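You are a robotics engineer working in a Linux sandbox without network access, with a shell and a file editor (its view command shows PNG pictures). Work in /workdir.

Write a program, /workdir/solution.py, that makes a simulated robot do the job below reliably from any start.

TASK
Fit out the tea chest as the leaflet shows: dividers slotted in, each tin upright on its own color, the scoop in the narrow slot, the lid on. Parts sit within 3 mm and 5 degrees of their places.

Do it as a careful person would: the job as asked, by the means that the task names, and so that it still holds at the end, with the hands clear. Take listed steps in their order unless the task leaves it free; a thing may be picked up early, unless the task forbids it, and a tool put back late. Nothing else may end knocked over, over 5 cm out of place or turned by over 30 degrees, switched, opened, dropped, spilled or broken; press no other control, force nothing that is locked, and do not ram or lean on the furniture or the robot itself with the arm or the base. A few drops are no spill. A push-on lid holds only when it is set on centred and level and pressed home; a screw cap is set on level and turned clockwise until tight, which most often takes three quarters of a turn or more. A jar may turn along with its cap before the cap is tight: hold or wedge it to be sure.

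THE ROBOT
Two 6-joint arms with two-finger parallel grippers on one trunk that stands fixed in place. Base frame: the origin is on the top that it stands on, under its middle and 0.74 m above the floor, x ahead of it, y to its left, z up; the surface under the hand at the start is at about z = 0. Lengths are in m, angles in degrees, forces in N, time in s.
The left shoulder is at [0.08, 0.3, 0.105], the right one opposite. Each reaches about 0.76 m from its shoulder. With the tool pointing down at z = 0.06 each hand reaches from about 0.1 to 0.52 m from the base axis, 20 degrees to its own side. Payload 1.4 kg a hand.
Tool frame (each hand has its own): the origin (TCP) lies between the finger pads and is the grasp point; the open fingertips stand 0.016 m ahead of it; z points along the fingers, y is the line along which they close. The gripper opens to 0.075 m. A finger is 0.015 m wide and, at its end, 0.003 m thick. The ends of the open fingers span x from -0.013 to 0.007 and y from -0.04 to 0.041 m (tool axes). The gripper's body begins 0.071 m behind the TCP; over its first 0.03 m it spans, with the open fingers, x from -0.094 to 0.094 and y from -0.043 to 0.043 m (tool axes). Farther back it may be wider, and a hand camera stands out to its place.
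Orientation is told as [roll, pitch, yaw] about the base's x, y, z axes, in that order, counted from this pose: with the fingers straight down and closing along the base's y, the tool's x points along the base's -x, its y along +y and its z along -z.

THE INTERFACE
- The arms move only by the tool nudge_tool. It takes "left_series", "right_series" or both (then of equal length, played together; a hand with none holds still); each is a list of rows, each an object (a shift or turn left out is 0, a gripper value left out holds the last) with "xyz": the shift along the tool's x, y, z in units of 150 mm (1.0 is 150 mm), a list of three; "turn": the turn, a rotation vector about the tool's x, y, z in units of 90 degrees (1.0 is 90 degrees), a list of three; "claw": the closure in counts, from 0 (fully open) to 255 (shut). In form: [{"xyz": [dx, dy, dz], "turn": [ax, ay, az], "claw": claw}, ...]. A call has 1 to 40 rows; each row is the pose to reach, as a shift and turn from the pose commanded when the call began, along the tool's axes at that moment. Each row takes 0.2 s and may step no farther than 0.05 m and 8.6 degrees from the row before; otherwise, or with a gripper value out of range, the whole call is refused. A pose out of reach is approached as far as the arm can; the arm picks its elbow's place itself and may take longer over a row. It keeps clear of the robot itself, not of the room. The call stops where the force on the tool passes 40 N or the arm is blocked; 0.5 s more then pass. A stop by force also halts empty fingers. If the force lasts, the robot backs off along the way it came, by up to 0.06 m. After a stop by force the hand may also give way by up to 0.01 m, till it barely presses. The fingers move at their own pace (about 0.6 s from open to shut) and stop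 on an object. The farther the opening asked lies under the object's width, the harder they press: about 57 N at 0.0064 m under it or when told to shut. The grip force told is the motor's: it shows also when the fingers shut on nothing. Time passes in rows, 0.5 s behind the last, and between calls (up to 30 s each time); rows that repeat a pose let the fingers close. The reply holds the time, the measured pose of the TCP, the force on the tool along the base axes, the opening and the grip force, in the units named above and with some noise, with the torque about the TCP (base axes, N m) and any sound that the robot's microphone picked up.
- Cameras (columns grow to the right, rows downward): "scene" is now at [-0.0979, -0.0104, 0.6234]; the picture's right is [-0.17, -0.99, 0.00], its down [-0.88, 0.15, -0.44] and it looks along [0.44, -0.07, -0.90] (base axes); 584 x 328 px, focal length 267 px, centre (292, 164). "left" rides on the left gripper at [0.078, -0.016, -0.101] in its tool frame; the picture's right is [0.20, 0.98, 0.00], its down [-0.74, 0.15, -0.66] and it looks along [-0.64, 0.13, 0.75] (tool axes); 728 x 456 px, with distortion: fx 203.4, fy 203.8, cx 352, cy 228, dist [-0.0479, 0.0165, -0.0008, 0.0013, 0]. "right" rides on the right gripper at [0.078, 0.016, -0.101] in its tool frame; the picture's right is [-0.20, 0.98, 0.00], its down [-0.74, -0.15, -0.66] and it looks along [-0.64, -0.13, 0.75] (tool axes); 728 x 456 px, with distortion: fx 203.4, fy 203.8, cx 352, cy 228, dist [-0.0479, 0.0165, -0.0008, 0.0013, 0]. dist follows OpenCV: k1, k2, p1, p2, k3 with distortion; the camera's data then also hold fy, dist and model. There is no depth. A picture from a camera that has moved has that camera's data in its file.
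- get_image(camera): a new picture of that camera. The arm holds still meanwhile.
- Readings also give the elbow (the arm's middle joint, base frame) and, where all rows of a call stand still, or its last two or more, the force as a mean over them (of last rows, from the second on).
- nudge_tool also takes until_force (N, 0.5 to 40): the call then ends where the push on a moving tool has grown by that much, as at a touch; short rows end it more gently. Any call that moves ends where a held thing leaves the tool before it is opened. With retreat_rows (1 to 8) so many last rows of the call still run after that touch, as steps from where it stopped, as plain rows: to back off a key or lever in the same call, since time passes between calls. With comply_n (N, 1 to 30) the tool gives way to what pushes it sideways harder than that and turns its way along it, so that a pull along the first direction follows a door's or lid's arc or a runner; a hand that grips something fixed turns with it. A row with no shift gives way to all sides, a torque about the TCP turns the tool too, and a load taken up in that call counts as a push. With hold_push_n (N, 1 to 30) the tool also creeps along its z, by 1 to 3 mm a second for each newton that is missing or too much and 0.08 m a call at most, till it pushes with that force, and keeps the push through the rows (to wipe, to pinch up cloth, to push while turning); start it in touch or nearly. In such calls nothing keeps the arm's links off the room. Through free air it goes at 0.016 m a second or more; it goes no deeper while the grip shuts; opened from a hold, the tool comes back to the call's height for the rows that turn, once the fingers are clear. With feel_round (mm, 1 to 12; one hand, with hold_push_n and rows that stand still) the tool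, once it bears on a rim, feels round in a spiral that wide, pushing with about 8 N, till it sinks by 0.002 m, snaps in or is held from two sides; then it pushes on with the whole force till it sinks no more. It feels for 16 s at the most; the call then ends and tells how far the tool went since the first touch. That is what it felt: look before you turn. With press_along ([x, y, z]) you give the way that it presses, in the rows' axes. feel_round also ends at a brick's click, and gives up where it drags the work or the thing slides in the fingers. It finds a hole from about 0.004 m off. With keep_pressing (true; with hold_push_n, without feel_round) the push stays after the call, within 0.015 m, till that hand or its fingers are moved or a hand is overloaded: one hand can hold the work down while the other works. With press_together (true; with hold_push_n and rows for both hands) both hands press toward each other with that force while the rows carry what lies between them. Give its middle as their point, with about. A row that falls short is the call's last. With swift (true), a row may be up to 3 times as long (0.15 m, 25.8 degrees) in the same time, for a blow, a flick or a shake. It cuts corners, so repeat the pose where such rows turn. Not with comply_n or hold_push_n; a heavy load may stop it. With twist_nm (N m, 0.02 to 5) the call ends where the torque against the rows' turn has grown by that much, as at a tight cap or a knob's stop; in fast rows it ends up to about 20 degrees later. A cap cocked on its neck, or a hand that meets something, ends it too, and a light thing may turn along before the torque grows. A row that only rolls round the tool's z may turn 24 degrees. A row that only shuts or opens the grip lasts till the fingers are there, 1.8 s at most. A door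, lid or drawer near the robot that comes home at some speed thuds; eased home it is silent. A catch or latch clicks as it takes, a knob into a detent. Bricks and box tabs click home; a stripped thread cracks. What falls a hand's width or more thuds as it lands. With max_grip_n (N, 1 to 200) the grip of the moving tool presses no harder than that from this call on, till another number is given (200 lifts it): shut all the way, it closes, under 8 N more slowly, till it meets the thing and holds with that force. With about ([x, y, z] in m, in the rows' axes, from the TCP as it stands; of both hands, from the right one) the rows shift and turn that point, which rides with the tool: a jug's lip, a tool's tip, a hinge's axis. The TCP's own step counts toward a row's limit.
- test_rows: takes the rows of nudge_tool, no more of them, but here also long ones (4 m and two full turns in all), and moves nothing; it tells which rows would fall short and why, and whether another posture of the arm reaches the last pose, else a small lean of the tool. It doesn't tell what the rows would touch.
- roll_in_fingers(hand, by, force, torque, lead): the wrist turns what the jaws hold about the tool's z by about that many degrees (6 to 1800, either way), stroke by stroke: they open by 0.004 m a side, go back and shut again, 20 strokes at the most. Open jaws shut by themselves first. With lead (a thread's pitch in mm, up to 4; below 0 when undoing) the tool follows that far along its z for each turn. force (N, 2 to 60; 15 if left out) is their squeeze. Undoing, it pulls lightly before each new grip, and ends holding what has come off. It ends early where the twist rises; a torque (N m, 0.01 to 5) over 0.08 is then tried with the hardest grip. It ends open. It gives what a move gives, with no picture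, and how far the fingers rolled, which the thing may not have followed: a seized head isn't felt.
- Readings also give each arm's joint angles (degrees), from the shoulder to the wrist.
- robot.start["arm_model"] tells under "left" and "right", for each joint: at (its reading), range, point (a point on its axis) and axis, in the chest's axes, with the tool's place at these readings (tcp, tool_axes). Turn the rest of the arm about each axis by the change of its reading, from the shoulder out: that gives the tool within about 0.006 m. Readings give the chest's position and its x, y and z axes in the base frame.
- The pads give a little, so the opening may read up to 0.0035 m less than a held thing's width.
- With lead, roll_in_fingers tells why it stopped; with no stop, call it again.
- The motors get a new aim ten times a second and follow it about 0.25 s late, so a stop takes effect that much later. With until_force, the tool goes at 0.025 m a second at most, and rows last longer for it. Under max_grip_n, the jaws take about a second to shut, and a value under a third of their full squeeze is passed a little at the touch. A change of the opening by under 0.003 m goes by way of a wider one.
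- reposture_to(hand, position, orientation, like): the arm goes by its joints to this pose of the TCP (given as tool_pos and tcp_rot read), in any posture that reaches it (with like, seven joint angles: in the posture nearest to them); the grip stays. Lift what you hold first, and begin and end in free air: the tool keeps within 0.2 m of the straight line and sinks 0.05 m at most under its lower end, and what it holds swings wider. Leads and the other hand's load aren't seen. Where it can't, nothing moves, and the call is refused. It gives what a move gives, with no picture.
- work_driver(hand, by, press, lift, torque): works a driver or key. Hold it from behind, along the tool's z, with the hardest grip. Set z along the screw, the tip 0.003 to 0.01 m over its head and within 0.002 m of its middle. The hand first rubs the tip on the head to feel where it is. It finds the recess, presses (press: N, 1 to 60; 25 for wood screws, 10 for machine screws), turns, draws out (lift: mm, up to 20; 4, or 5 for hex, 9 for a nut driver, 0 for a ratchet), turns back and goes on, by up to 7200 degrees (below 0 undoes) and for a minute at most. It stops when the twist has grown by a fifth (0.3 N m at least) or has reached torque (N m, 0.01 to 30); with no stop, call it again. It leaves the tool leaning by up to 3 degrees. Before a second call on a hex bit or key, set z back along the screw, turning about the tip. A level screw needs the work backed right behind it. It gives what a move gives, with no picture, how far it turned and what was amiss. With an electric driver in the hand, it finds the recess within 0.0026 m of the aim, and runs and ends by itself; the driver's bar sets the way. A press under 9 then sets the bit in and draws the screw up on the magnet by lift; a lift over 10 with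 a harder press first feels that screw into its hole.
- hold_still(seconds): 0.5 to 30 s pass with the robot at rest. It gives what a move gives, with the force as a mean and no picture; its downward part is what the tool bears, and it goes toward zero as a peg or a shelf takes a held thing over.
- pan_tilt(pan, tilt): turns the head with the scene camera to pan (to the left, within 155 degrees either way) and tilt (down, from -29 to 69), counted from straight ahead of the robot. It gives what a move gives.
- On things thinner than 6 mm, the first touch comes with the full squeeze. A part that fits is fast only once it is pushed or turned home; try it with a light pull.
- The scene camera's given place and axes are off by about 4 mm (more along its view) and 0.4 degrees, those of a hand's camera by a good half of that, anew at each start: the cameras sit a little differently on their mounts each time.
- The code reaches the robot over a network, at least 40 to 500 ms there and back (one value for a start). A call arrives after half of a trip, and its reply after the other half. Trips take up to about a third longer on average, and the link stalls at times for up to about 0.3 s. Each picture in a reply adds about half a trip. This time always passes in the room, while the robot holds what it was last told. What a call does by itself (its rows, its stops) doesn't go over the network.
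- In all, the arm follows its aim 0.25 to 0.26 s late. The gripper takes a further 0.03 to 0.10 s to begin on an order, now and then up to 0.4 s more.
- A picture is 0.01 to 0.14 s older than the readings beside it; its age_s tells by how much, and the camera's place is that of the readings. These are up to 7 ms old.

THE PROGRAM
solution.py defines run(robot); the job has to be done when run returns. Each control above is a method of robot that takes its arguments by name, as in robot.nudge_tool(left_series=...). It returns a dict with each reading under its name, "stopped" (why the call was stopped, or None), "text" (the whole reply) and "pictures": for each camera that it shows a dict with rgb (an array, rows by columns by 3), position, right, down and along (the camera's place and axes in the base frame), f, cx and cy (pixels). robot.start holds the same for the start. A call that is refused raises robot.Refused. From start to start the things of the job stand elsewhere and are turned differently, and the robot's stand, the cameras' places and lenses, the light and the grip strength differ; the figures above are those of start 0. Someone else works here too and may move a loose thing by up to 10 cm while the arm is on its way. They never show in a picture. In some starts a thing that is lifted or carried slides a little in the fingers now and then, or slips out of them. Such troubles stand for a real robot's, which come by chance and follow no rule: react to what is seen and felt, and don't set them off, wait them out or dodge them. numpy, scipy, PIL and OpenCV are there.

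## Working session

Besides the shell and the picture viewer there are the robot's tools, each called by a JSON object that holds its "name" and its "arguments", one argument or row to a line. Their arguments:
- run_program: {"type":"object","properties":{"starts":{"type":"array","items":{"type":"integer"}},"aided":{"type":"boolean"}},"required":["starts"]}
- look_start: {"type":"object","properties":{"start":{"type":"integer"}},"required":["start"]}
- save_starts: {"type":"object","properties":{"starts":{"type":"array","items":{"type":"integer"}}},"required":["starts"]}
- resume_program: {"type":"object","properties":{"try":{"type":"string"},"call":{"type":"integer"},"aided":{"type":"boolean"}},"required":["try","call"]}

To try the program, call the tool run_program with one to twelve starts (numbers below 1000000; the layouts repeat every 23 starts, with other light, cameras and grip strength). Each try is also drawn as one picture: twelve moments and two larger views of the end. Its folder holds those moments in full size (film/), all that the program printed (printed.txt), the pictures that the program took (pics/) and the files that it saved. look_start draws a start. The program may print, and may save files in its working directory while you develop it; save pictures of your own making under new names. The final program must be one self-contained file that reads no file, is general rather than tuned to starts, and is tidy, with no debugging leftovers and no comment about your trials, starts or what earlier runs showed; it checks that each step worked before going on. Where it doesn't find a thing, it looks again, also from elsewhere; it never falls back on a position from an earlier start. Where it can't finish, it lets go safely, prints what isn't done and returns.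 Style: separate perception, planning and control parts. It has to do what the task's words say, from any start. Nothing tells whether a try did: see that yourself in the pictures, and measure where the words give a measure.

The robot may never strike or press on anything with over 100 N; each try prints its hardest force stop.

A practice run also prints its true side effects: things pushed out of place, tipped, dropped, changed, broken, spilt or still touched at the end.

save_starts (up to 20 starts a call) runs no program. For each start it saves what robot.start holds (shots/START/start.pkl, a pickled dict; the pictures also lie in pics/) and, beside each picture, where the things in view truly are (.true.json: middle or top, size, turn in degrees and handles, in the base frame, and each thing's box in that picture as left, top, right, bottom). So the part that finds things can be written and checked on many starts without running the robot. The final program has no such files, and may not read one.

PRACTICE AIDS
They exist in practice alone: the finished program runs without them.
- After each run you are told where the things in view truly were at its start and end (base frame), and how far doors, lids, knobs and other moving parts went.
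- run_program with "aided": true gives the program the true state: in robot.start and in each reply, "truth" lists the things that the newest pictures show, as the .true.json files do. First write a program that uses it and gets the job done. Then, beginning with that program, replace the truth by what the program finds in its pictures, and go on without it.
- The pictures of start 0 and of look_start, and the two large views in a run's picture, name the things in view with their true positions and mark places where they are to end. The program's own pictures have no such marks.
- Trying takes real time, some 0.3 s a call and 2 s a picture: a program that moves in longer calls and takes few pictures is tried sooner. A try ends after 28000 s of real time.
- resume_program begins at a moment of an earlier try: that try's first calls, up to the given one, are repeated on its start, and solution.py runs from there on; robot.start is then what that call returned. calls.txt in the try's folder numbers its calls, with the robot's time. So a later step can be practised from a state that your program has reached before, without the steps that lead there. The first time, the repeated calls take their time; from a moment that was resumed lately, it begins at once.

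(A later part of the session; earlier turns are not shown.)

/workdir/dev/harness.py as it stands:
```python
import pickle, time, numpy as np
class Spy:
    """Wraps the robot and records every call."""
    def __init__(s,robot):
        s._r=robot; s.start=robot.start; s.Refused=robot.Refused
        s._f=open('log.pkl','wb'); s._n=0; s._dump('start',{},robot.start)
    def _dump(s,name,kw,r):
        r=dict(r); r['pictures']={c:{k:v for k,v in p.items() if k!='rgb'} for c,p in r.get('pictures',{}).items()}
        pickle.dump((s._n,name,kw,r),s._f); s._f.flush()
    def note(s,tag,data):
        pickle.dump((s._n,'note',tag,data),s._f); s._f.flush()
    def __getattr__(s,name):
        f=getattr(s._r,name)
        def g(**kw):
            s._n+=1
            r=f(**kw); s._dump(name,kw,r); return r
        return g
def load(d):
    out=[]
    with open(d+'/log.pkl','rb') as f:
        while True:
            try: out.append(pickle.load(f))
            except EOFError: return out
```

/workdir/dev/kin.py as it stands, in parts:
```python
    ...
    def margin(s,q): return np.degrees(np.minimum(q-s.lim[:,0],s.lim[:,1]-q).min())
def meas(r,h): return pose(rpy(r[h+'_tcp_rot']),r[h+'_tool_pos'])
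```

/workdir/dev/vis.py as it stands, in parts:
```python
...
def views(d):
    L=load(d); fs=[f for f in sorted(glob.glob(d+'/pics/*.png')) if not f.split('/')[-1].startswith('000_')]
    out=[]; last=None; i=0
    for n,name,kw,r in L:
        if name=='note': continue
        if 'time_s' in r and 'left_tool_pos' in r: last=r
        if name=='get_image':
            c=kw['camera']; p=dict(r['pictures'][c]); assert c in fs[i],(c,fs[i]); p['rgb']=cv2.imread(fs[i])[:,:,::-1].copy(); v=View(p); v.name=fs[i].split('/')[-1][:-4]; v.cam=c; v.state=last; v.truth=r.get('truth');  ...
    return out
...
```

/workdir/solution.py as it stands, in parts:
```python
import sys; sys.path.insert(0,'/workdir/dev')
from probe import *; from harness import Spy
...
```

```bash
cd /workdir; mkdir -p src; cat > src/0_head.py <<'EOF'
"""Fits out the tea chest: dividers, tins, scoop and lid, in the leaflet's order.

The scene camera finds the things roughly.  Every grasp and every fit is then steered by a hand
camera, which measures the part and the chest in the same picture, so that the errors of the
arm's readings drop out.  Poses are 4 x 4 matrices in the base frame; lengths are in metres.
"""
from collections import namedtuple

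import cv2
import numpy as np
from scipy.spatial.transform import Rotation

# ======================================================================================
# Geometry
# ======================================================================================

X, Y, Z = np.eye(3)
DEG = np.pi / 180
TOOL_DOWN = np.diag([-1.0, 1.0, -1.0])


def pose(rotation=None, position=None):
    result = np.eye(4)
    if rotation is not None:
        result[:3, :3] = rotation
    if position is not None:
        result[:3, 3] = position
    return result


def turn(vector):
    """Rotation matrix of a rotation vector."""
    return Rotation.from_rotvec(vector).as_matrix()


def turn_of(frame):
    """Rotation vector of a pose."""
    return Rotation.from_matrix(frame[:3, :3]).as_rotvec()


def upright(x=0.0, y=0.0, z=0.0, yaw=0.0):
    c, s = np.cos(yaw), np.sin(yaw)
    return np.array([[c, -s, 0, x], [s, c, 0, y], [0, 0, 1, z], [0, 0, 0, 1.0]])


def yaw_of(frame):
    return np.arctan2(frame[1, 0], frame[0, 0])


def lean_of(frame):
    """Angle between a pose's z axis and the vertical."""
    return np.arccos(np.clip(frame[2, 2], -1, 1))


def inverse(frame):
    return pose(frame[:3, :3].T, -frame[:3, :3].T @ frame[:3, 3])


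def carry(frame, points):
    """Points given in a frame, expressed in that frame's parent."""
    return np.asarray(points) @ frame[:3, :3].T + frame[:3, 3]


def shifted(frame, offset):
    return pose(frame[:3, :3], frame[:3, 3] + offset)


def blend(start, end, share):
    """The pose that lies a share of the way from start to end."""
    rotation = start[:3, :3] @ turn(share * turn_of(inverse(start) @ end))
    return pose(rotation, start[:3, 3] + share * (end[:3, 3] - start[:3, 3]))


def gap_between(a, b):
    """Distance and angle between two poses."""
    return np.linalg.norm(a[:3, 3] - b[:3, 3]), np.linalg.norm(turn_of(inverse(a) @ b))


def nearest_rotation(matrix):
    u, _, v = np.linalg.svd(matrix)
    return u @ v


def grid(xs, ys, zs):
    return np.stack(np.meshgrid(xs, ys, zs, indexing="ij"), -1).reshape(-1, 3).astype(float)


def circle(radius, z, count=48):
    angles = np.arange(count) * 2 * np.pi / count
    return np.stack([radius * np.cos(angles), radius * np.sin(angles), np.full(count, z)], 1)


def box(x0, x1, y0, y1, z0, z1):
    return np.sort([[x0, y0, z0], [x1, y1, z1]], 0)


def corners(solid):
    return grid(*solid.T)


def ramp(values, low, high):
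    return np.clip((values - low) / (high - low), 0, 1)
EOF
cat > src/1_parts.py <<'EOF'

# ======================================================================================
# What the things look like.  Each has its origin in the middle of its foot.
# ======================================================================================

FLOOR, LEDGE, RIM = 0.008, 0.039, 0.046      # heights in the chest
PITCH, CELLS_Y, SLOT_Y = 0.057, 0.022, -0.0608
TIN_RADIUS, TIN_HEIGHT = 0.0235, 0.060
DIVIDER_HEIGHT, DIVIDER_HALF = 0.038, 0.0025
REST_PITCH, REST_TOP = 0.036, 0.008
LID_TOP, KNOB_TOP, KNOB_RADIUS = 0.042, 0.064, 0.011
HANDLE_HALF, HANDLE_TOP = 0.007, 0.014

# The leaflet's cells, as (column, row), in the order of its steps.
CELLS = {"blue": (1, 1), "green": (0, 1), "red": (-1, 1),
         "black": (1, -1), "purple": (0, -1), "yellow": (-1, -1)}

# Mixes of red, green and blue (relative to the table) in which a thing stands out.
PALE = np.array([1, 1, 1]) / 3
TINTS = {"red": np.array([0.9, -0.5, -0.4]), "green": np.array([-0.9, 1.0, -0.1]),
         "blue": np.array([-0.6, -0.1, 0.7]), "yellow": np.array([0.4, 0.4, -0.8]),
         "purple": np.array([0.2, -1.0, 0.8]), "black": -PALE,
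         "scoop": np.array([1.0, 0.1, -1.1])}


def cell_centre(colour):
    column, row = CELLS[colour]
    return np.array([column * PITCH, CELLS_Y + row * PITCH / 2])


def line(start, end, side, tint=PALE, signed=True, spacing=0.004):
    """Samples of a straight edge: place, direction, the side on which the tint is stronger
    (if signed), tint and that flag, one row each."""
    start, end = np.array(start, float), np.array(end, float)
    length = np.linalg.norm(end - start)
    along = (end - start) / length
    count = int(length / spacing) + 1
    trim = min(0.0015, length / 3)
    steps = np.linspace(trim, length - trim, count) if count > 1 else np.array([length / 2])
    rest = np.tile(np.r_[along, side, tint, signed], (count, 1))
    return np.hstack([start + steps[:, None] * along, rest])


def rectangle(x, y, z, half_x, half_y, tint=PALE, signed=True):
    """A level outline whose inside has more of the tint."""
    return np.vstack(
        [line([x - half_x, y + s * half_y, z], [x + half_x, y + s * half_y, z], -s * Y, tint, signed)
         for s in (-1, 1)] +
        [line([x + s * half_x, y - half_y, z], [x + s * half_x, y + half_y, z], -s * X, tint, signed)
         for s in (-1, 1)])


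def ring(radius, z, tint, side=None, count=48):
    """A level circle that has more of the tint inside, or on the given side."""
    out = circle(1, 0, count)
    sides = -out if side is None else np.tile(side, (count, 1))
    return np.hstack([circle(radius, z, count), np.cross(Z, out), sides,
                      np.tile(np.r_[tint, 1], (count, 1))])


def rounded_block(x0, x1, half_y, z0, z1, corner, bevel):
    """Points on a block with round corners and softened upper and lower edges."""
    points = []
    for angle in np.linspace(0, np.pi / 2, 4):
        inset, rise = bevel * (1 - np.sin(angle)), bevel * (1 - np.cos(angle))
        for z in (z0 + rise, z1 - rise):
            rim = circle(corner - inset, z, 24)
            rim[:, 0] += np.where(rim[:, 0] > 0, x1 - corner, x0 + corner)
            rim[:, 1] += np.where(rim[:, 1] > 0, half_y - corner, corner - half_y)
            points.append(rim)
    return np.vstack(points)


class Shape:
    """A thing's look: fixed edges, rounded lumps (points, tint) whose outlines depend on the
    view, and the boxes that hide its edges."""

    def __init__(self, edges=(), lumps=(), solids=()):
        self.edges = np.vstack([np.zeros((0, 13)), *edges])
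        self.lumps = list(lumps)
        self.solids = np.array(solids).reshape(-1, 2, 3)

    def moved(self, frame):
        """The same shape set into another by a pose that turns it by quarter turns only."""
        edges = self.edges.copy()
        edges[:, :3] = carry(frame, edges[:, :3])
        edges[:, 3:6] = edges[:, 3:6] @ frame[:3, :3].T
        edges[:, 6:9] = edges[:, 6:9] @ frame[:3, :3].T
        return Shape([edges], [(carry(frame, points), tint) for points, tint in self.lumps],
                     [np.sort(carry(frame, solid), 0) for solid in self.solids])

    def __add__(self, other):
        return Shape([self.edges, other.edges], self.lumps + other.lumps,
                     [*self.solids, *other.solids])


def chest_shape(filled=()):
    """The chest; the patches of the filled cells are covered."""
    inner, back, front, groove = 0.0832, 0.0767, -0.0327, 0.003
    lip_x, lip_y, slot_x, slot_half = 0.0899, 0.0834, 0.0874, 0.0201
    top = RIM - 0.0004
    edges = [rectangle(0, 0, top, lip_x, lip_y),
             rectangle(0, 0, LEDGE, 0.095, 0.0885, -PALE),
             rectangle(0, 0, 0, 0.095, 0.0885, -PALE),
             rectangle(0, SLOT_Y, top, slot_x, slot_half, -PALE)]
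    for colour in CELLS:
        if colour not in filled:
            edges += [rectangle(*cell_centre(colour), FLOOR, 0.0222, 0.0222),
                      rectangle(*cell_centre(colour), FLOOR, 0.0195, 0.0195, -PALE)]
    walls = [(s * X, s * inner * X, Y, [front, CELLS_Y, back]) for s in (-1, 1)]
    walls += [(s * Y, y * Y, X, [-inner, -PITCH / 2, PITCH / 2, inner])
              for s, y in ((1, back), (-1, front))]
    for out, face, along, stops in walls:
        for i, (a, b) in enumerate(zip(stops, stops[1:])):
            a, b = a + groove * (i > 0), b - groove * (i < len(stops) - 2)
            edges.append(line(face + a * along + top * Z, face + b * along + top * Z, out))
        for stop in stops[1:-1]:
            for s in (-1, 1):
                mouth = face + (stop + s * groove) * along + top * Z
                edges += [line(mouth, mouth + 0.004 * out, s * along),
                          line(mouth, mouth - 0.033 * Z, s * along)]
    solids = [box(-0.095, 0.095, -0.0885, 0.0885, 0, FLOOR),
              box(-lip_x, lip_x, back, lip_y, 0, top),
              box(-lip_x, lip_x, SLOT_Y + slot_half, front, 0, top),
              box(-lip_x, lip_x, -lip_y, SLOT_Y - slot_half, 0, top)]
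    for s in (-1, 1):
        solids += [box(s * inner, s * lip_x, front, lip_y, 0, top),
                   box(s * slot_x, s * lip_x, -lip_y, lip_y, 0, top),
                   box(s * lip_x, s * 0.095, -0.0885, 0.0885, 0, LEDGE),
                   box(-0.095, 0.095, s * lip_y, s * 0.0885, 0, LEDGE)]
    return Shape(edges, solids=solids)


def divider_shape(half_length, top_notches=(), bottom_notches=()):
    half, top, notch = DIVIDER_HALF, DIVIDER_HEIGHT, 0.003

    def pieces(notches):
        stops = [-half_length] + [x + s * notch for x in notches for s in (-1, 1)] + [half_length]
        return list(zip(stops[::2], stops[1::2]))

    edges, solids = [], []
    for a, b in pieces(top_notches):
        edges += [line([a, s * half, top], [b, s * half, top], -s * Y, spacing=0.002) for s in (-1, 1)]
        edges += [line([x, -half, top], [x, half, top], s * X, spacing=0.001)
                  for x, s in ((a, 1), (b, -1))]
        solids.append(box(a, b, -half, half, top / 2, top))
    for a, b in pieces(bottom_notches):
        edges += [line([a, s * half, 0], [b, s * half, 0], Z, signed=False) for s in (-1, 1)]
        solids.append(box(a, b, -half, half, 0, top / 2))
    for s in (-1, 1):
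        end = s * half_length
        edges += [line([end, y, 0], [end, y, top], -s * X, signed=False, spacing=0.003)
                  for y in (-half, half)]
        edges.append(line([end, -half, 0], [end, half, 0], Z, signed=False, spacing=0.0015))
    solids.append(box(-half_length, half_length, -half, half, top / 2 - 0.001, top / 2 + 0.001))
    return Shape(edges, solids=solids)


def rest_shape():
    edges = [rectangle(0, 0, z, 0.055, 0.05, -PALE) for z in (0.001, REST_TOP - 0.001)]
    return Shape(edges, solids=[box(-0.055, 0.055, -0.05, 0.05, 0, REST_TOP - 0.001)])


def tin_shape(colour):
    tint, band, body = TINTS[colour], 0.048, 0.023
    cap = np.vstack([circle(TIN_RADIUS, band), circle(TIN_RADIUS, TIN_HEIGHT)])
    can = np.vstack([circle(body, 0.002), circle(body, band + 0.002)])
    core = [box(-0.021, 0.021, -0.009, 0.009, 0, TIN_HEIGHT - 0.001),
            box(-0.009, 0.009, -0.021, 0.021, 0, TIN_HEIGHT - 0.001),
            box(-0.016, 0.016, -0.016, 0.016, 0, TIN_HEIGHT - 0.001)]
    return Shape([ring(0.0222, TIN_HEIGHT, tint), ring(TIN_RADIUS, band, tint, -Z)],
                 [(can, tint), (cap, None)], core)


def scoop_shape():
    tint = TINTS["scoop"]
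    handle = rounded_block(-0.075, 0.034, HANDLE_HALF, 0, HANDLE_TOP, 0.004, 0.003)
    bowl = rounded_block(0.03, 0.075, 0.015, 0, 0.018, 0.01, 0.002)
    return Shape(lumps=[(handle, tint), (bowl, tint)])


def lid_shape():
    edges = [rectangle(0, 0, LID_TOP, 0.07, 0.0635),
             rectangle(0, 0, LID_TOP, 0.095, 0.0885, -PALE, signed=False),
             rectangle(0, 0, 0, 0.095, 0.0885, -PALE)]
    return Shape(edges, solids=[box(-0.095, 0.095, -0.0885, 0.0885, 0, LID_TOP)])


# A finger's section at several depths along the tool: (z, thickness, least x, greatest x).
FINGER = [(0.016, 0.003, -0.008, 0.007), (-0.012, 0.0065, -0.031, 0.008),
          (-0.050, 0.022, -0.080, 0.009), (-0.072, 0.025, -0.094, 0.009)]
HAND_BODY = box(-0.094, 0.012, -0.047, 0.047, -0.105, -0.061)
HAND_MOTOR = box(-0.078, -0.010, -0.034, 0.034, -0.20, -0.105)
HAND_CAMERA = box(0.062, 0.100, -0.036, 0.036, -0.125, -0.088)


def finger_pieces(opening):
    """The corner points of the convex pieces of both fingers, in the tool frame."""
    pieces = []
    for side in (-1, 1):
        sections = [grid([x0, x1], [side * opening / 2, side * (opening / 2 + thick)], [z])
                    for z, thick, x0, x1 in FINGER]
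        pieces += [np.vstack(pair) for pair in zip(sections, sections[1:])]
    return pieces
EOF
cat > src/2_perception.py <<'EOF'

# ======================================================================================
# Perception
# ======================================================================================

Fit = namedtuple("Fit", "pose support points")


class View:
    """A picture with its camera.  Its colours are counted relative to the table's."""

    TABLE = grid(np.arange(0.0, 0.52, 0.008), np.arange(-0.6, 0.6, 0.008), [0.0])

    def __init__(self, picture, mount_error=np.eye(4)):
        axes = np.array([picture["right"], picture["down"], picture["along"]], float).T
        self.pose = pose(nearest_rotation(axes), picture["position"]) @ mount_error
        self.focal = np.array([picture["f"], picture.get("fy", picture["f"])], float)
        self.centre = np.array([picture["cx"], picture["cy"]], float)
        self.distortion = picture.get("dist", [0.0] * 5)
        self.rgb = cv2.GaussianBlur(np.asarray(picture["rgb"], np.float32), (0, 0), 0.6)
        self.size = np.array(self.rgb.shape[1::-1])
        self.blocked = np.zeros(self.rgb.shape[:2], np.uint8)
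        self._relative = None
        self._maps = {}

    def rays(self, points):
        """Undistorted picture coordinates of points, and their depths."""
        local = carry(inverse(self.pose), points)
        return local[..., :2] / np.maximum(local[..., 2:], 1e-3), local[..., 2]

    def pixels(self, points):
        flat = np.clip(self.rays(points)[0], -4, 4)
        x, y = flat[..., 0], flat[..., 1]
        k1, k2, p1, p2, k3 = self.distortion
        r2 = x * x + y * y
        gain = 1 + r2 * (k1 + r2 * (k2 + r2 * k3))
        bent = np.stack([x * gain + 2 * p1 * x * y + p2 * (r2 + 2 * x * x),
                         y * gain + p1 * (r2 + 2 * y * y) + 2 * p2 * x * y], -1)
        return bent * self.focal + self.centre

    def shows(self, points, blocked=None):
        """Which points lie in the picture and aren't behind something that was marked."""
        pixels = np.rint(self.pixels(points)).astype(int)
        inside = ((pixels >= 3) & (pixels < self.size - 3)).all(-1) & (self.rays(points)[1] > 0.02)
        pixels = np.clip(pixels, 0, self.size - 1)
        blocked = self.blocked if blocked is None else blocked
        return inside & (blocked[pixels[..., 1], pixels[..., 0]] == 0)

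    def covered(self, bodies, margin=2):
        """The blocked pixels, together with those near the outlines of convex bodies."""
        blocked = self.blocked.copy()
        for points in bodies:
            points = points[self.rays(points)[1] > 0.005]
            if len(points) < 3:
                continue
            hull = points[cv2.convexHull(self.rays(points)[0].astype(np.float32), returnPoints=False)[:, 0]]
            shares = np.linspace(0, 1, 6, endpoint=False)[:, None]
            rim = hull[:, None] + shares * (np.roll(hull, -1, 0) - hull)[:, None]
            outline = np.clip(self.pixels(rim.reshape(-1, 3)), -4000, 4000).round().astype(np.int32)
            cv2.fillPoly(blocked, [outline], 1)
            cv2.polylines(blocked, [outline], True, 1, 2 * margin + 1)
        return blocked

    def block_hand(self, tool, opening, margin=4):
        pieces = finger_pieces(opening) + [corners(HAND_BODY), corners(HAND_MOTOR)]
        self.blocked = self.covered([carry(tool, piece) for piece in pieces], margin)

    @property
    def relative(self):
        if self._relative is None:
            spots = np.rint(self.pixels(self.TABLE[self.shows(self.TABLE)])).astype(int)
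            colours = self.rgb[spots[:, 1], spots[:, 0]] if len(spots) > 50 else self.rgb.reshape(-1, 3)
            self._relative = (self.rgb + 8) / (np.median(colours, 0).astype(np.float32) + 8)
        return self._relative

    def likeness(self, name):
        """A picture of how much each pixel looks like a colour or a material."""
        if not self._maps:
            logs = np.log(self.relative)
            a, b, light = logs[..., 0] - logs[..., 1], logs[..., 2] - logs[..., 1], logs.mean(2)
            neutral = ramp(a, 0.04, -0.03) * ramp(a, -0.32, -0.22) * ramp(b, -0.02, 0.06) * ramp(b, 0.42, 0.3)
            self._maps = {
                "red": ramp(a, 0.25, 0.5) * ramp(b, 0.45, 0.3),
                "green": ramp(a, -0.2, -0.4) * ramp(b, 0.12, -0.02),
                "blue": ramp(b - a, 0.45, 0.75) * ramp(a, 0.0, -0.15) * ramp(b, 0.1, 0.25),
                "yellow": ramp(b, -0.3, -0.55) * ramp(a, 0.25, 0.15) * ramp(a, -0.25, -0.15),
                "purple": ramp(b, 0.28, 0.5) * ramp(a, -0.02, 0.1),
                "black": neutral * ramp(light, -0.3, -0.6),
                "white": neutral * ramp(light, -0.2, 0.1),
                "scoop": ramp(a - b, 0.15, 0.35) * ramp(a, 0.03, 0.1) * ramp(b, -0.06, -0.16),
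                "walnut": ramp(a, 0.03, 0.12) * ramp(light, -0.15, -0.4) * ramp(a, 0.55, 0.4),
                "maple": ramp(light, -0.1, 0.25) * ramp(b, 0.05, -0.03) * ramp(b, -0.35, -0.25)
                * ramp(a, 0.14, 0.08) * ramp(a, -0.14, -0.08),
                "table": ramp(np.hypot(a, b), 0.16, 0.08) * ramp(light, -0.6, -0.35),
            }
        return self._maps[name]


def hidden_by(solids, points, eye, slack=0.0004):
    """Which points are hidden from the eye by boxes."""
    if not len(solids) or not len(points):
        return np.zeros(len(points), bool)
    way = eye - points
    way = np.where(np.abs(way) < 1e-9, 1e-9, way)[:, None]
    a = (solids[:, 0] + slack - points[:, None]) / way
    b = (solids[:, 1] - slack - points[:, None]) / way
    enter, leave = np.minimum(a, b).max(2), np.maximum(a, b).min(2)
    return ((leave > np.maximum(enter, 0)) & (enter < 1)).any(1)


def lump_outlines(view, shape, frame, spacing=0.003):
    """Edge samples along the outer outline of a shape's lumps, in the shape's frame."""
    hulls = []
    for points, _ in shape.lumps:
        flat = view.rays(carry(frame, points))[0].astype(np.float32)
        order = cv2.convexHull(flat, returnPoints=False)[:, 0]
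        hulls.append((points[order], flat[order]))
    found = [np.zeros((0, 13))]
    for i, (points, tint) in enumerate(shape.lumps):
        if tint is None:
            continue
        rim = np.vstack([hulls[i][0], hulls[i][0][:1]])
        lengths = np.linalg.norm(np.diff(rim, axis=0), axis=1)
        ends = np.cumsum(lengths)
        marks = np.arange(spacing / 2, ends[-1], spacing)
        piece = np.searchsorted(ends, marks)
        along = (rim[piece + 1] - rim[piece]) / lengths[piece, None]
        places = rim[piece + 1] - (ends[piece] - marks)[:, None] * along
        keep = np.ones(len(places), bool)
        flat = view.rays(carry(frame, places))[0]
        for other, (_, outline) in enumerate(hulls):
            if other != i:
                keep &= [cv2.pointPolygonTest(outline, (float(x), float(y)), True) < -0.008 for x, y in flat]
        found.append(np.hstack([places, along, points.mean(0) - places,
                                np.tile(np.r_[tint, 1], (len(places), 1))])[keep])
    return np.vstack(found)


def match_edges(view, edges, frame, radius):
    """Looks across each edge sample for the edge in the picture.  Gives the pixel found, the
    edge's normal there and its contrast."""
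    places = carry(frame, edges[:, :3])
    here = view.pixels(places)
    tangent = view.pixels(places + 1e-4 * edges[:, 3:6] @ frame[:3, :3].T) - here
    length = np.linalg.norm(tangent, axis=1, keepdims=True)
    tangent /= length + 1e-12
    normal = tangent[:, ::-1] * [-1, 1]
    side = view.pixels(places + 1e-4 * edges[:, 6:9] @ frame[:3, :3].T) - here
    normal *= np.where((side * normal).sum(1) < 0, -1, 1)[:, None]

    steps = np.arange(-radius - 1, radius + 1.01, 0.5)
    profile = 0
    for offset in (-1, 0, 1):
        spots = ((here + offset * tangent)[:, None] + steps[:, None] * normal[:, None]).astype(np.float32)
        profile = profile + cv2.remap(view.relative, spots, None, cv2.INTER_CUBIC) / 3
    profile = np.einsum("nsc,nc->ns", profile, edges[:, 9:12])
    slope, steps = profile[:, 2:] - profile[:, :-2], steps[1:-1]
    slope = np.where(edges[:, 12:] > 0, slope, np.abs(slope))
    peak = (slope[:, 1:-1] >= slope[:, :-2]) & (slope[:, 1:-1] > slope[:, 2:])
    merit = np.sqrt(np.maximum(slope[:, 1:-1], 0)) * np.exp(-0.5 * (steps[1:-1] / radius) ** 2)
    best, rows = np.argmax(merit * peak, 1) + 1, np.arange(len(edges))
    a, b, c = slope[rows, best - 1], slope[rows, best], slope[rows, best + 1]
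    offsets = steps[best] + 0.25 * np.clip((a - c) / np.minimum(a - 2 * b + c, -1e-9), -1, 1)
    return here + offsets[:, None] * normal, normal, b * peak[rows, best - 1]


def fit_shape(view, shape, guess, spread, radii=(6, 4, 2.5, 1.5, 1.5), pivot=None, start=None,
              blocked=None, walls=None):
    """Moves a shape till its edges lie on those in the picture.

    spread holds how far it may be from the guess (three shifts, three turns, in the axes of the
    pivot); start is the first such offset to try; walls, a pose with boxes, may hide edges.
    The support of the result is the share of the visible edges that were found in place.
    """
    pivot = guess if pivot is None else pivot
    stiffness = np.diag(1 / np.square(spread))
    offset = np.zeros(6) if start is None else np.array(start, float)
    link, eye = inverse(pivot) @ guess, view.pose[:3, 3]

    def placed():
        return pivot @ pose(turn(offset[3:]), offset[:3]) @ link

    for radius in radii:
        frame = placed()
        edges = shape.edges[~hidden_by(shape.solids, shape.edges[:, :3], carry(inverse(frame), eye))]
        edges = np.vstack([edges, lump_outlines(view, shape, frame)])
        places = carry(frame, edges[:, :3])
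        seen = view.shows(places, blocked)
        if walls is not None:
            back = inverse(walls[0])
            seen &= ~hidden_by(walls[1], carry(back, places), carry(back, eye))
        if seen.sum() < 12:
            return Fit(guess, 0.0, 0)
        edges, places = edges[seen], places[seen]
        found, normal, contrast = match_edges(view, edges, frame, radius)
        trust = ramp(contrast, 0.015, 0.1)
        here = view.pixels(places)
        pull = np.stack([((view.pixels(places + 1e-5 * axis) - here) * normal).sum(1) / 1e-5
                         for axis in pivot[:3, :3].T], 1)
        arms = carry(inverse(pivot), places) - offset[:3]
        jacobian = np.hstack([pull, np.cross(arms, pull)])
        misfit = ((here - found) * normal).sum(1)
        for scale in (0.8, 0.5, 0.35, 0.35):
            weight = trust / (1 + (misfit / (scale * radius)) ** 2) ** 2 / (0.3 * radius) ** 2
            change = -np.linalg.solve(jacobian.T @ (jacobian * weight[:, None]) + stiffness,
                                      jacobian.T @ (weight * misfit) + stiffness @ offset)
            offset += change
            misfit += jacobian @ change
    agreeing = int(((np.abs(misfit) < 0.7) & (contrast > 0.03)).sum())
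    return Fit(placed(), agreeing / len(edges), agreeing)
EOF
cat > dev/lib.py <<'EOF'
"""dev: load the src parts as one module namespace"""
import glob, sys, types, pickle, json
sys.path.insert(0,'/workdir/dev')
def source(): return '\n'.join(open(f).read() for f in sorted(glob.glob('/workdir/src/*.py')))
_ns={}
for _f in sorted(glob.glob('/workdir/src/*.py')): exec(compile(open(_f).read(),_f,'exec'),globals())
from harness import load
np.set_printoptions(precision=3,suppress=True,linewidth=200)
def read_pose(r,h): return pose(Rotation.from_euler('xyz',r[h+'_tcp_rot'],degrees=True).as_matrix()@TOOL_DOWN,r[h+'_tool_pos'])
def true_pose(t): return upright(t['centre'][0],t['centre'][1],t['foot_top_z'][0],t['yaw']*DEG)
def run_views(d):
    L=load(d); fs=[f for f in sorted(glob.glob(d+'/pics/*.png'),key=lambda f:int(f.split('/')[-1].split('_')[0])) if not f.split('/')[-1].startswith('000_')]
    out=[]; last=None; i=0
    for n,name,kw,r in L:
        if name=='note': continue
        if 'left_tool_pos' in r: last=r
        if name=='get_image':
            c=kw['camera']; p=dict(r['pictures'][c]); p['rgb']=cv2.imread(fs[i])[:,:,::-1].copy(); v=View(p); v.name=fs[i].split('/')[-1][:-4]; v.cam=c; v.state=last; v.truth=r.get('truth'); v.pic=p; v.n=n
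            if c!='scene': v.tool=read_pose(last,c); v.block_hand(v.tool,last[c+'_width'])
            out.append(v); i+=1
    return out
def overlay(v,items,scale=2,crop=None,blocked=None,gamma=1.0):
    im=(255*(v.pic['rgb'][:,:,::-1]/255.)**gamma).astype(np.uint8); im=cv2.resize(im,None,fx=scale,fy=scale,interpolation=cv2.INTER_CUBIC)
    b=v.blocked if blocked is None else blocked
    cs,_=cv2.findContours(cv2.resize(b,im.shape[1::-1],interpolation=cv2.INTER_NEAREST),cv2.RETR_LIST,cv2.CHAIN_APPROX_SIMPLE); cv2.drawContours(im,cs,-1,(255,128,0),1)
    allp=[]
    for shape,T in items:
        e=shape.edges[~hidden_by(shape.solids,shape.edges[:,:3],carry(inverse(T),v.pose[:3,3]))]; e=np.vstack([e,lump_outlines(v,shape,T)]); e=e[v.shows(carry(T,e[:,:3]),b)]
        if not len(e): continue
        f,n,c=match_edges(v,e,T,1.5); u=v.pixels(carry(T,e[:,:3])); r=((u-f)*n).sum(1); allp.append(u)
        for p,x,k in zip(u,r,c):
            x0,y0=((p+0.5)*scale-0.5).round().astype(int); cv2.circle(im,(int(x0),int(y0)),1,(0,255,0) if abs(x)<0.7 and k>0.03 else (0,0,255),-1)
    if crop and allp:
        u=np.vstack(allp); c=(u.min(0)+u.max(0))/2; x0=int(np.clip(c[0]-crop[0]/2,0,v.size[0]-crop[0])*scale); y0=int(np.clip(c[1]-crop[1]/2,0,v.size[1]-crop[1])*scale); im=im[y0:y0+int(crop[1]*scale),x0:x0+int(crop[0]*scale)]
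    elif crop: im=im[:int(crop[1]*scale),:int(crop[0]*scale)]
    im=im[::-1,::-1].copy() if v.cam!='scene' else im.copy()
    cv2.putText(im,v.name,(4,14),0,0.5,(0,255,255)); return im
def tile(ims,cols,out):
    ims=list(ims)
    while len(ims)%cols: ims.append(np.zeros_like(ims[0]))
    cv2.imwrite(out,np.vstack([np.hstack(ims[i:i+cols]) for i in range(0,len(ims),cols)]))
def shot(i,c):
    s=pickle.load(open(f'/workdir/shots/{i}/start.pkl','rb')); v=View(s['pictures'][c]); v.pic=s['pictures'][c]; v.cam=c; v.name=f'{i}{c}'; v.state=s
    v.truth=json.load(open(f'/workdir/shots/{i}/pics/000_{c}.true.json'))['things']
    if c!='scene': v.tool=read_pose(s,c)
    return v
def multi(v,shape,guess,spread,n=12,seed=0,**kw):
    rng=np.random.default_rng(seed); best=None
    for k in range(n):
        f=fit_shape(v,shape,guess,spread,start=rng.normal(size=6)*np.array(spread)*0.6*(k>0),**kw)
        if best is None or f.points>best.points: best=f
    return best
EOF
cat > dev/t2.py <<'EOF'
from lib import *
import time
V=run_views('runs/006_start8')+run_views('runs/007_start8'); N={v.name:v for v in V}
tr={}
for t in shot(8,'scene').truth: tr.setdefault(t['name'],true_pose(t))
sp=[.008,.008,.004,2*DEG,2*DEG,3*DEG]
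ims=[]
grp=rest_shape()+divider_shape(.086,(-.0285,.0285)).moved(upright(0,.036,.008))+divider_shape(.0575,(),(0,)).moved(upright(0,0,.008))+divider_shape(.0575,(),(0,)).moved(upright(0,-.036,.008))
for n,shape,T,cr,sc in [('065_right',grp,tr['divider rest'],(240,180),2.5),('069_right',grp,tr['divider rest'],(240,180),2.5),('079_right',lid_shape(),tr['tea chest lid'],(300,225),2),('081_right',lid_shape(),tr['tea chest lid'],(400,300),1.5),
   ('007_left',scoop_shape(),tr['tea scoop'],(267,200),2.25),('029_left',scoop_shape(),tr['tea scoop'],(240,180),2.5),('039_left',tin_shape('green'),tr['green tea tin'],(150,112.5),4),('043_left',tin_shape('black'),tr['black tea tin'],(150,112.5),4),('041_left',tin_shape('black'),tr['black tea tin'],(150,112.5),4)]:
    v=N[n]; t=time.time(); f=multi(v,shape,T,sp,20,radii=(10,6,4,2.5,1.5,1.5)); D=inverse(T)@f.pose
    print(n,round(f.support,2),f.points,D[:3,3]*1e3,turn_of(D)/DEG,round((time.time()-t)/20,3)); ims.append(cv2.resize(overlay(v,[(shape,f.pose)],sc,cr),(600,450)))
tile(ims,3,'view/a.png')
EOF
python3 dev/t2.py
```

```text
065_right 0.82 592 [-2.506 -3.731 -1.529] [-0.216  0.201 -1.944] 0.036
069_right 0.69 501 [-3.965 -1.287 -1.978] [ 0.425  0.579 -2.379] 0.051
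079_right 0.69 224 [-1.424  0.731 -5.753] [-1.271 -3.425 -3.126] 0.021
081_right 0.57 172 [ 0.67  -6.149 -3.199] [-1.71  -1.589 -2.845] 0.023
007_left 0.75 92 [-8.855 -2.583  2.768] [-0.647 -0.535  1.573] 0.02
029_left 0.74 86 [-5.036  5.256  4.033] [-0.473  4.58   2.651] 0.01
039_left 0.46 56 [-0.431 -6.71  -6.357] [0.542 0.825 0.017] 0.009
043_left 0.66 81 [-0.622  7.421 -5.653] [-0.944 -0.994  0.426] 0.01
041_left 0.68 79 [ 6.948 -1.917 -1.84 ] [-2.609 -1.841 -0.164] 0.015
```

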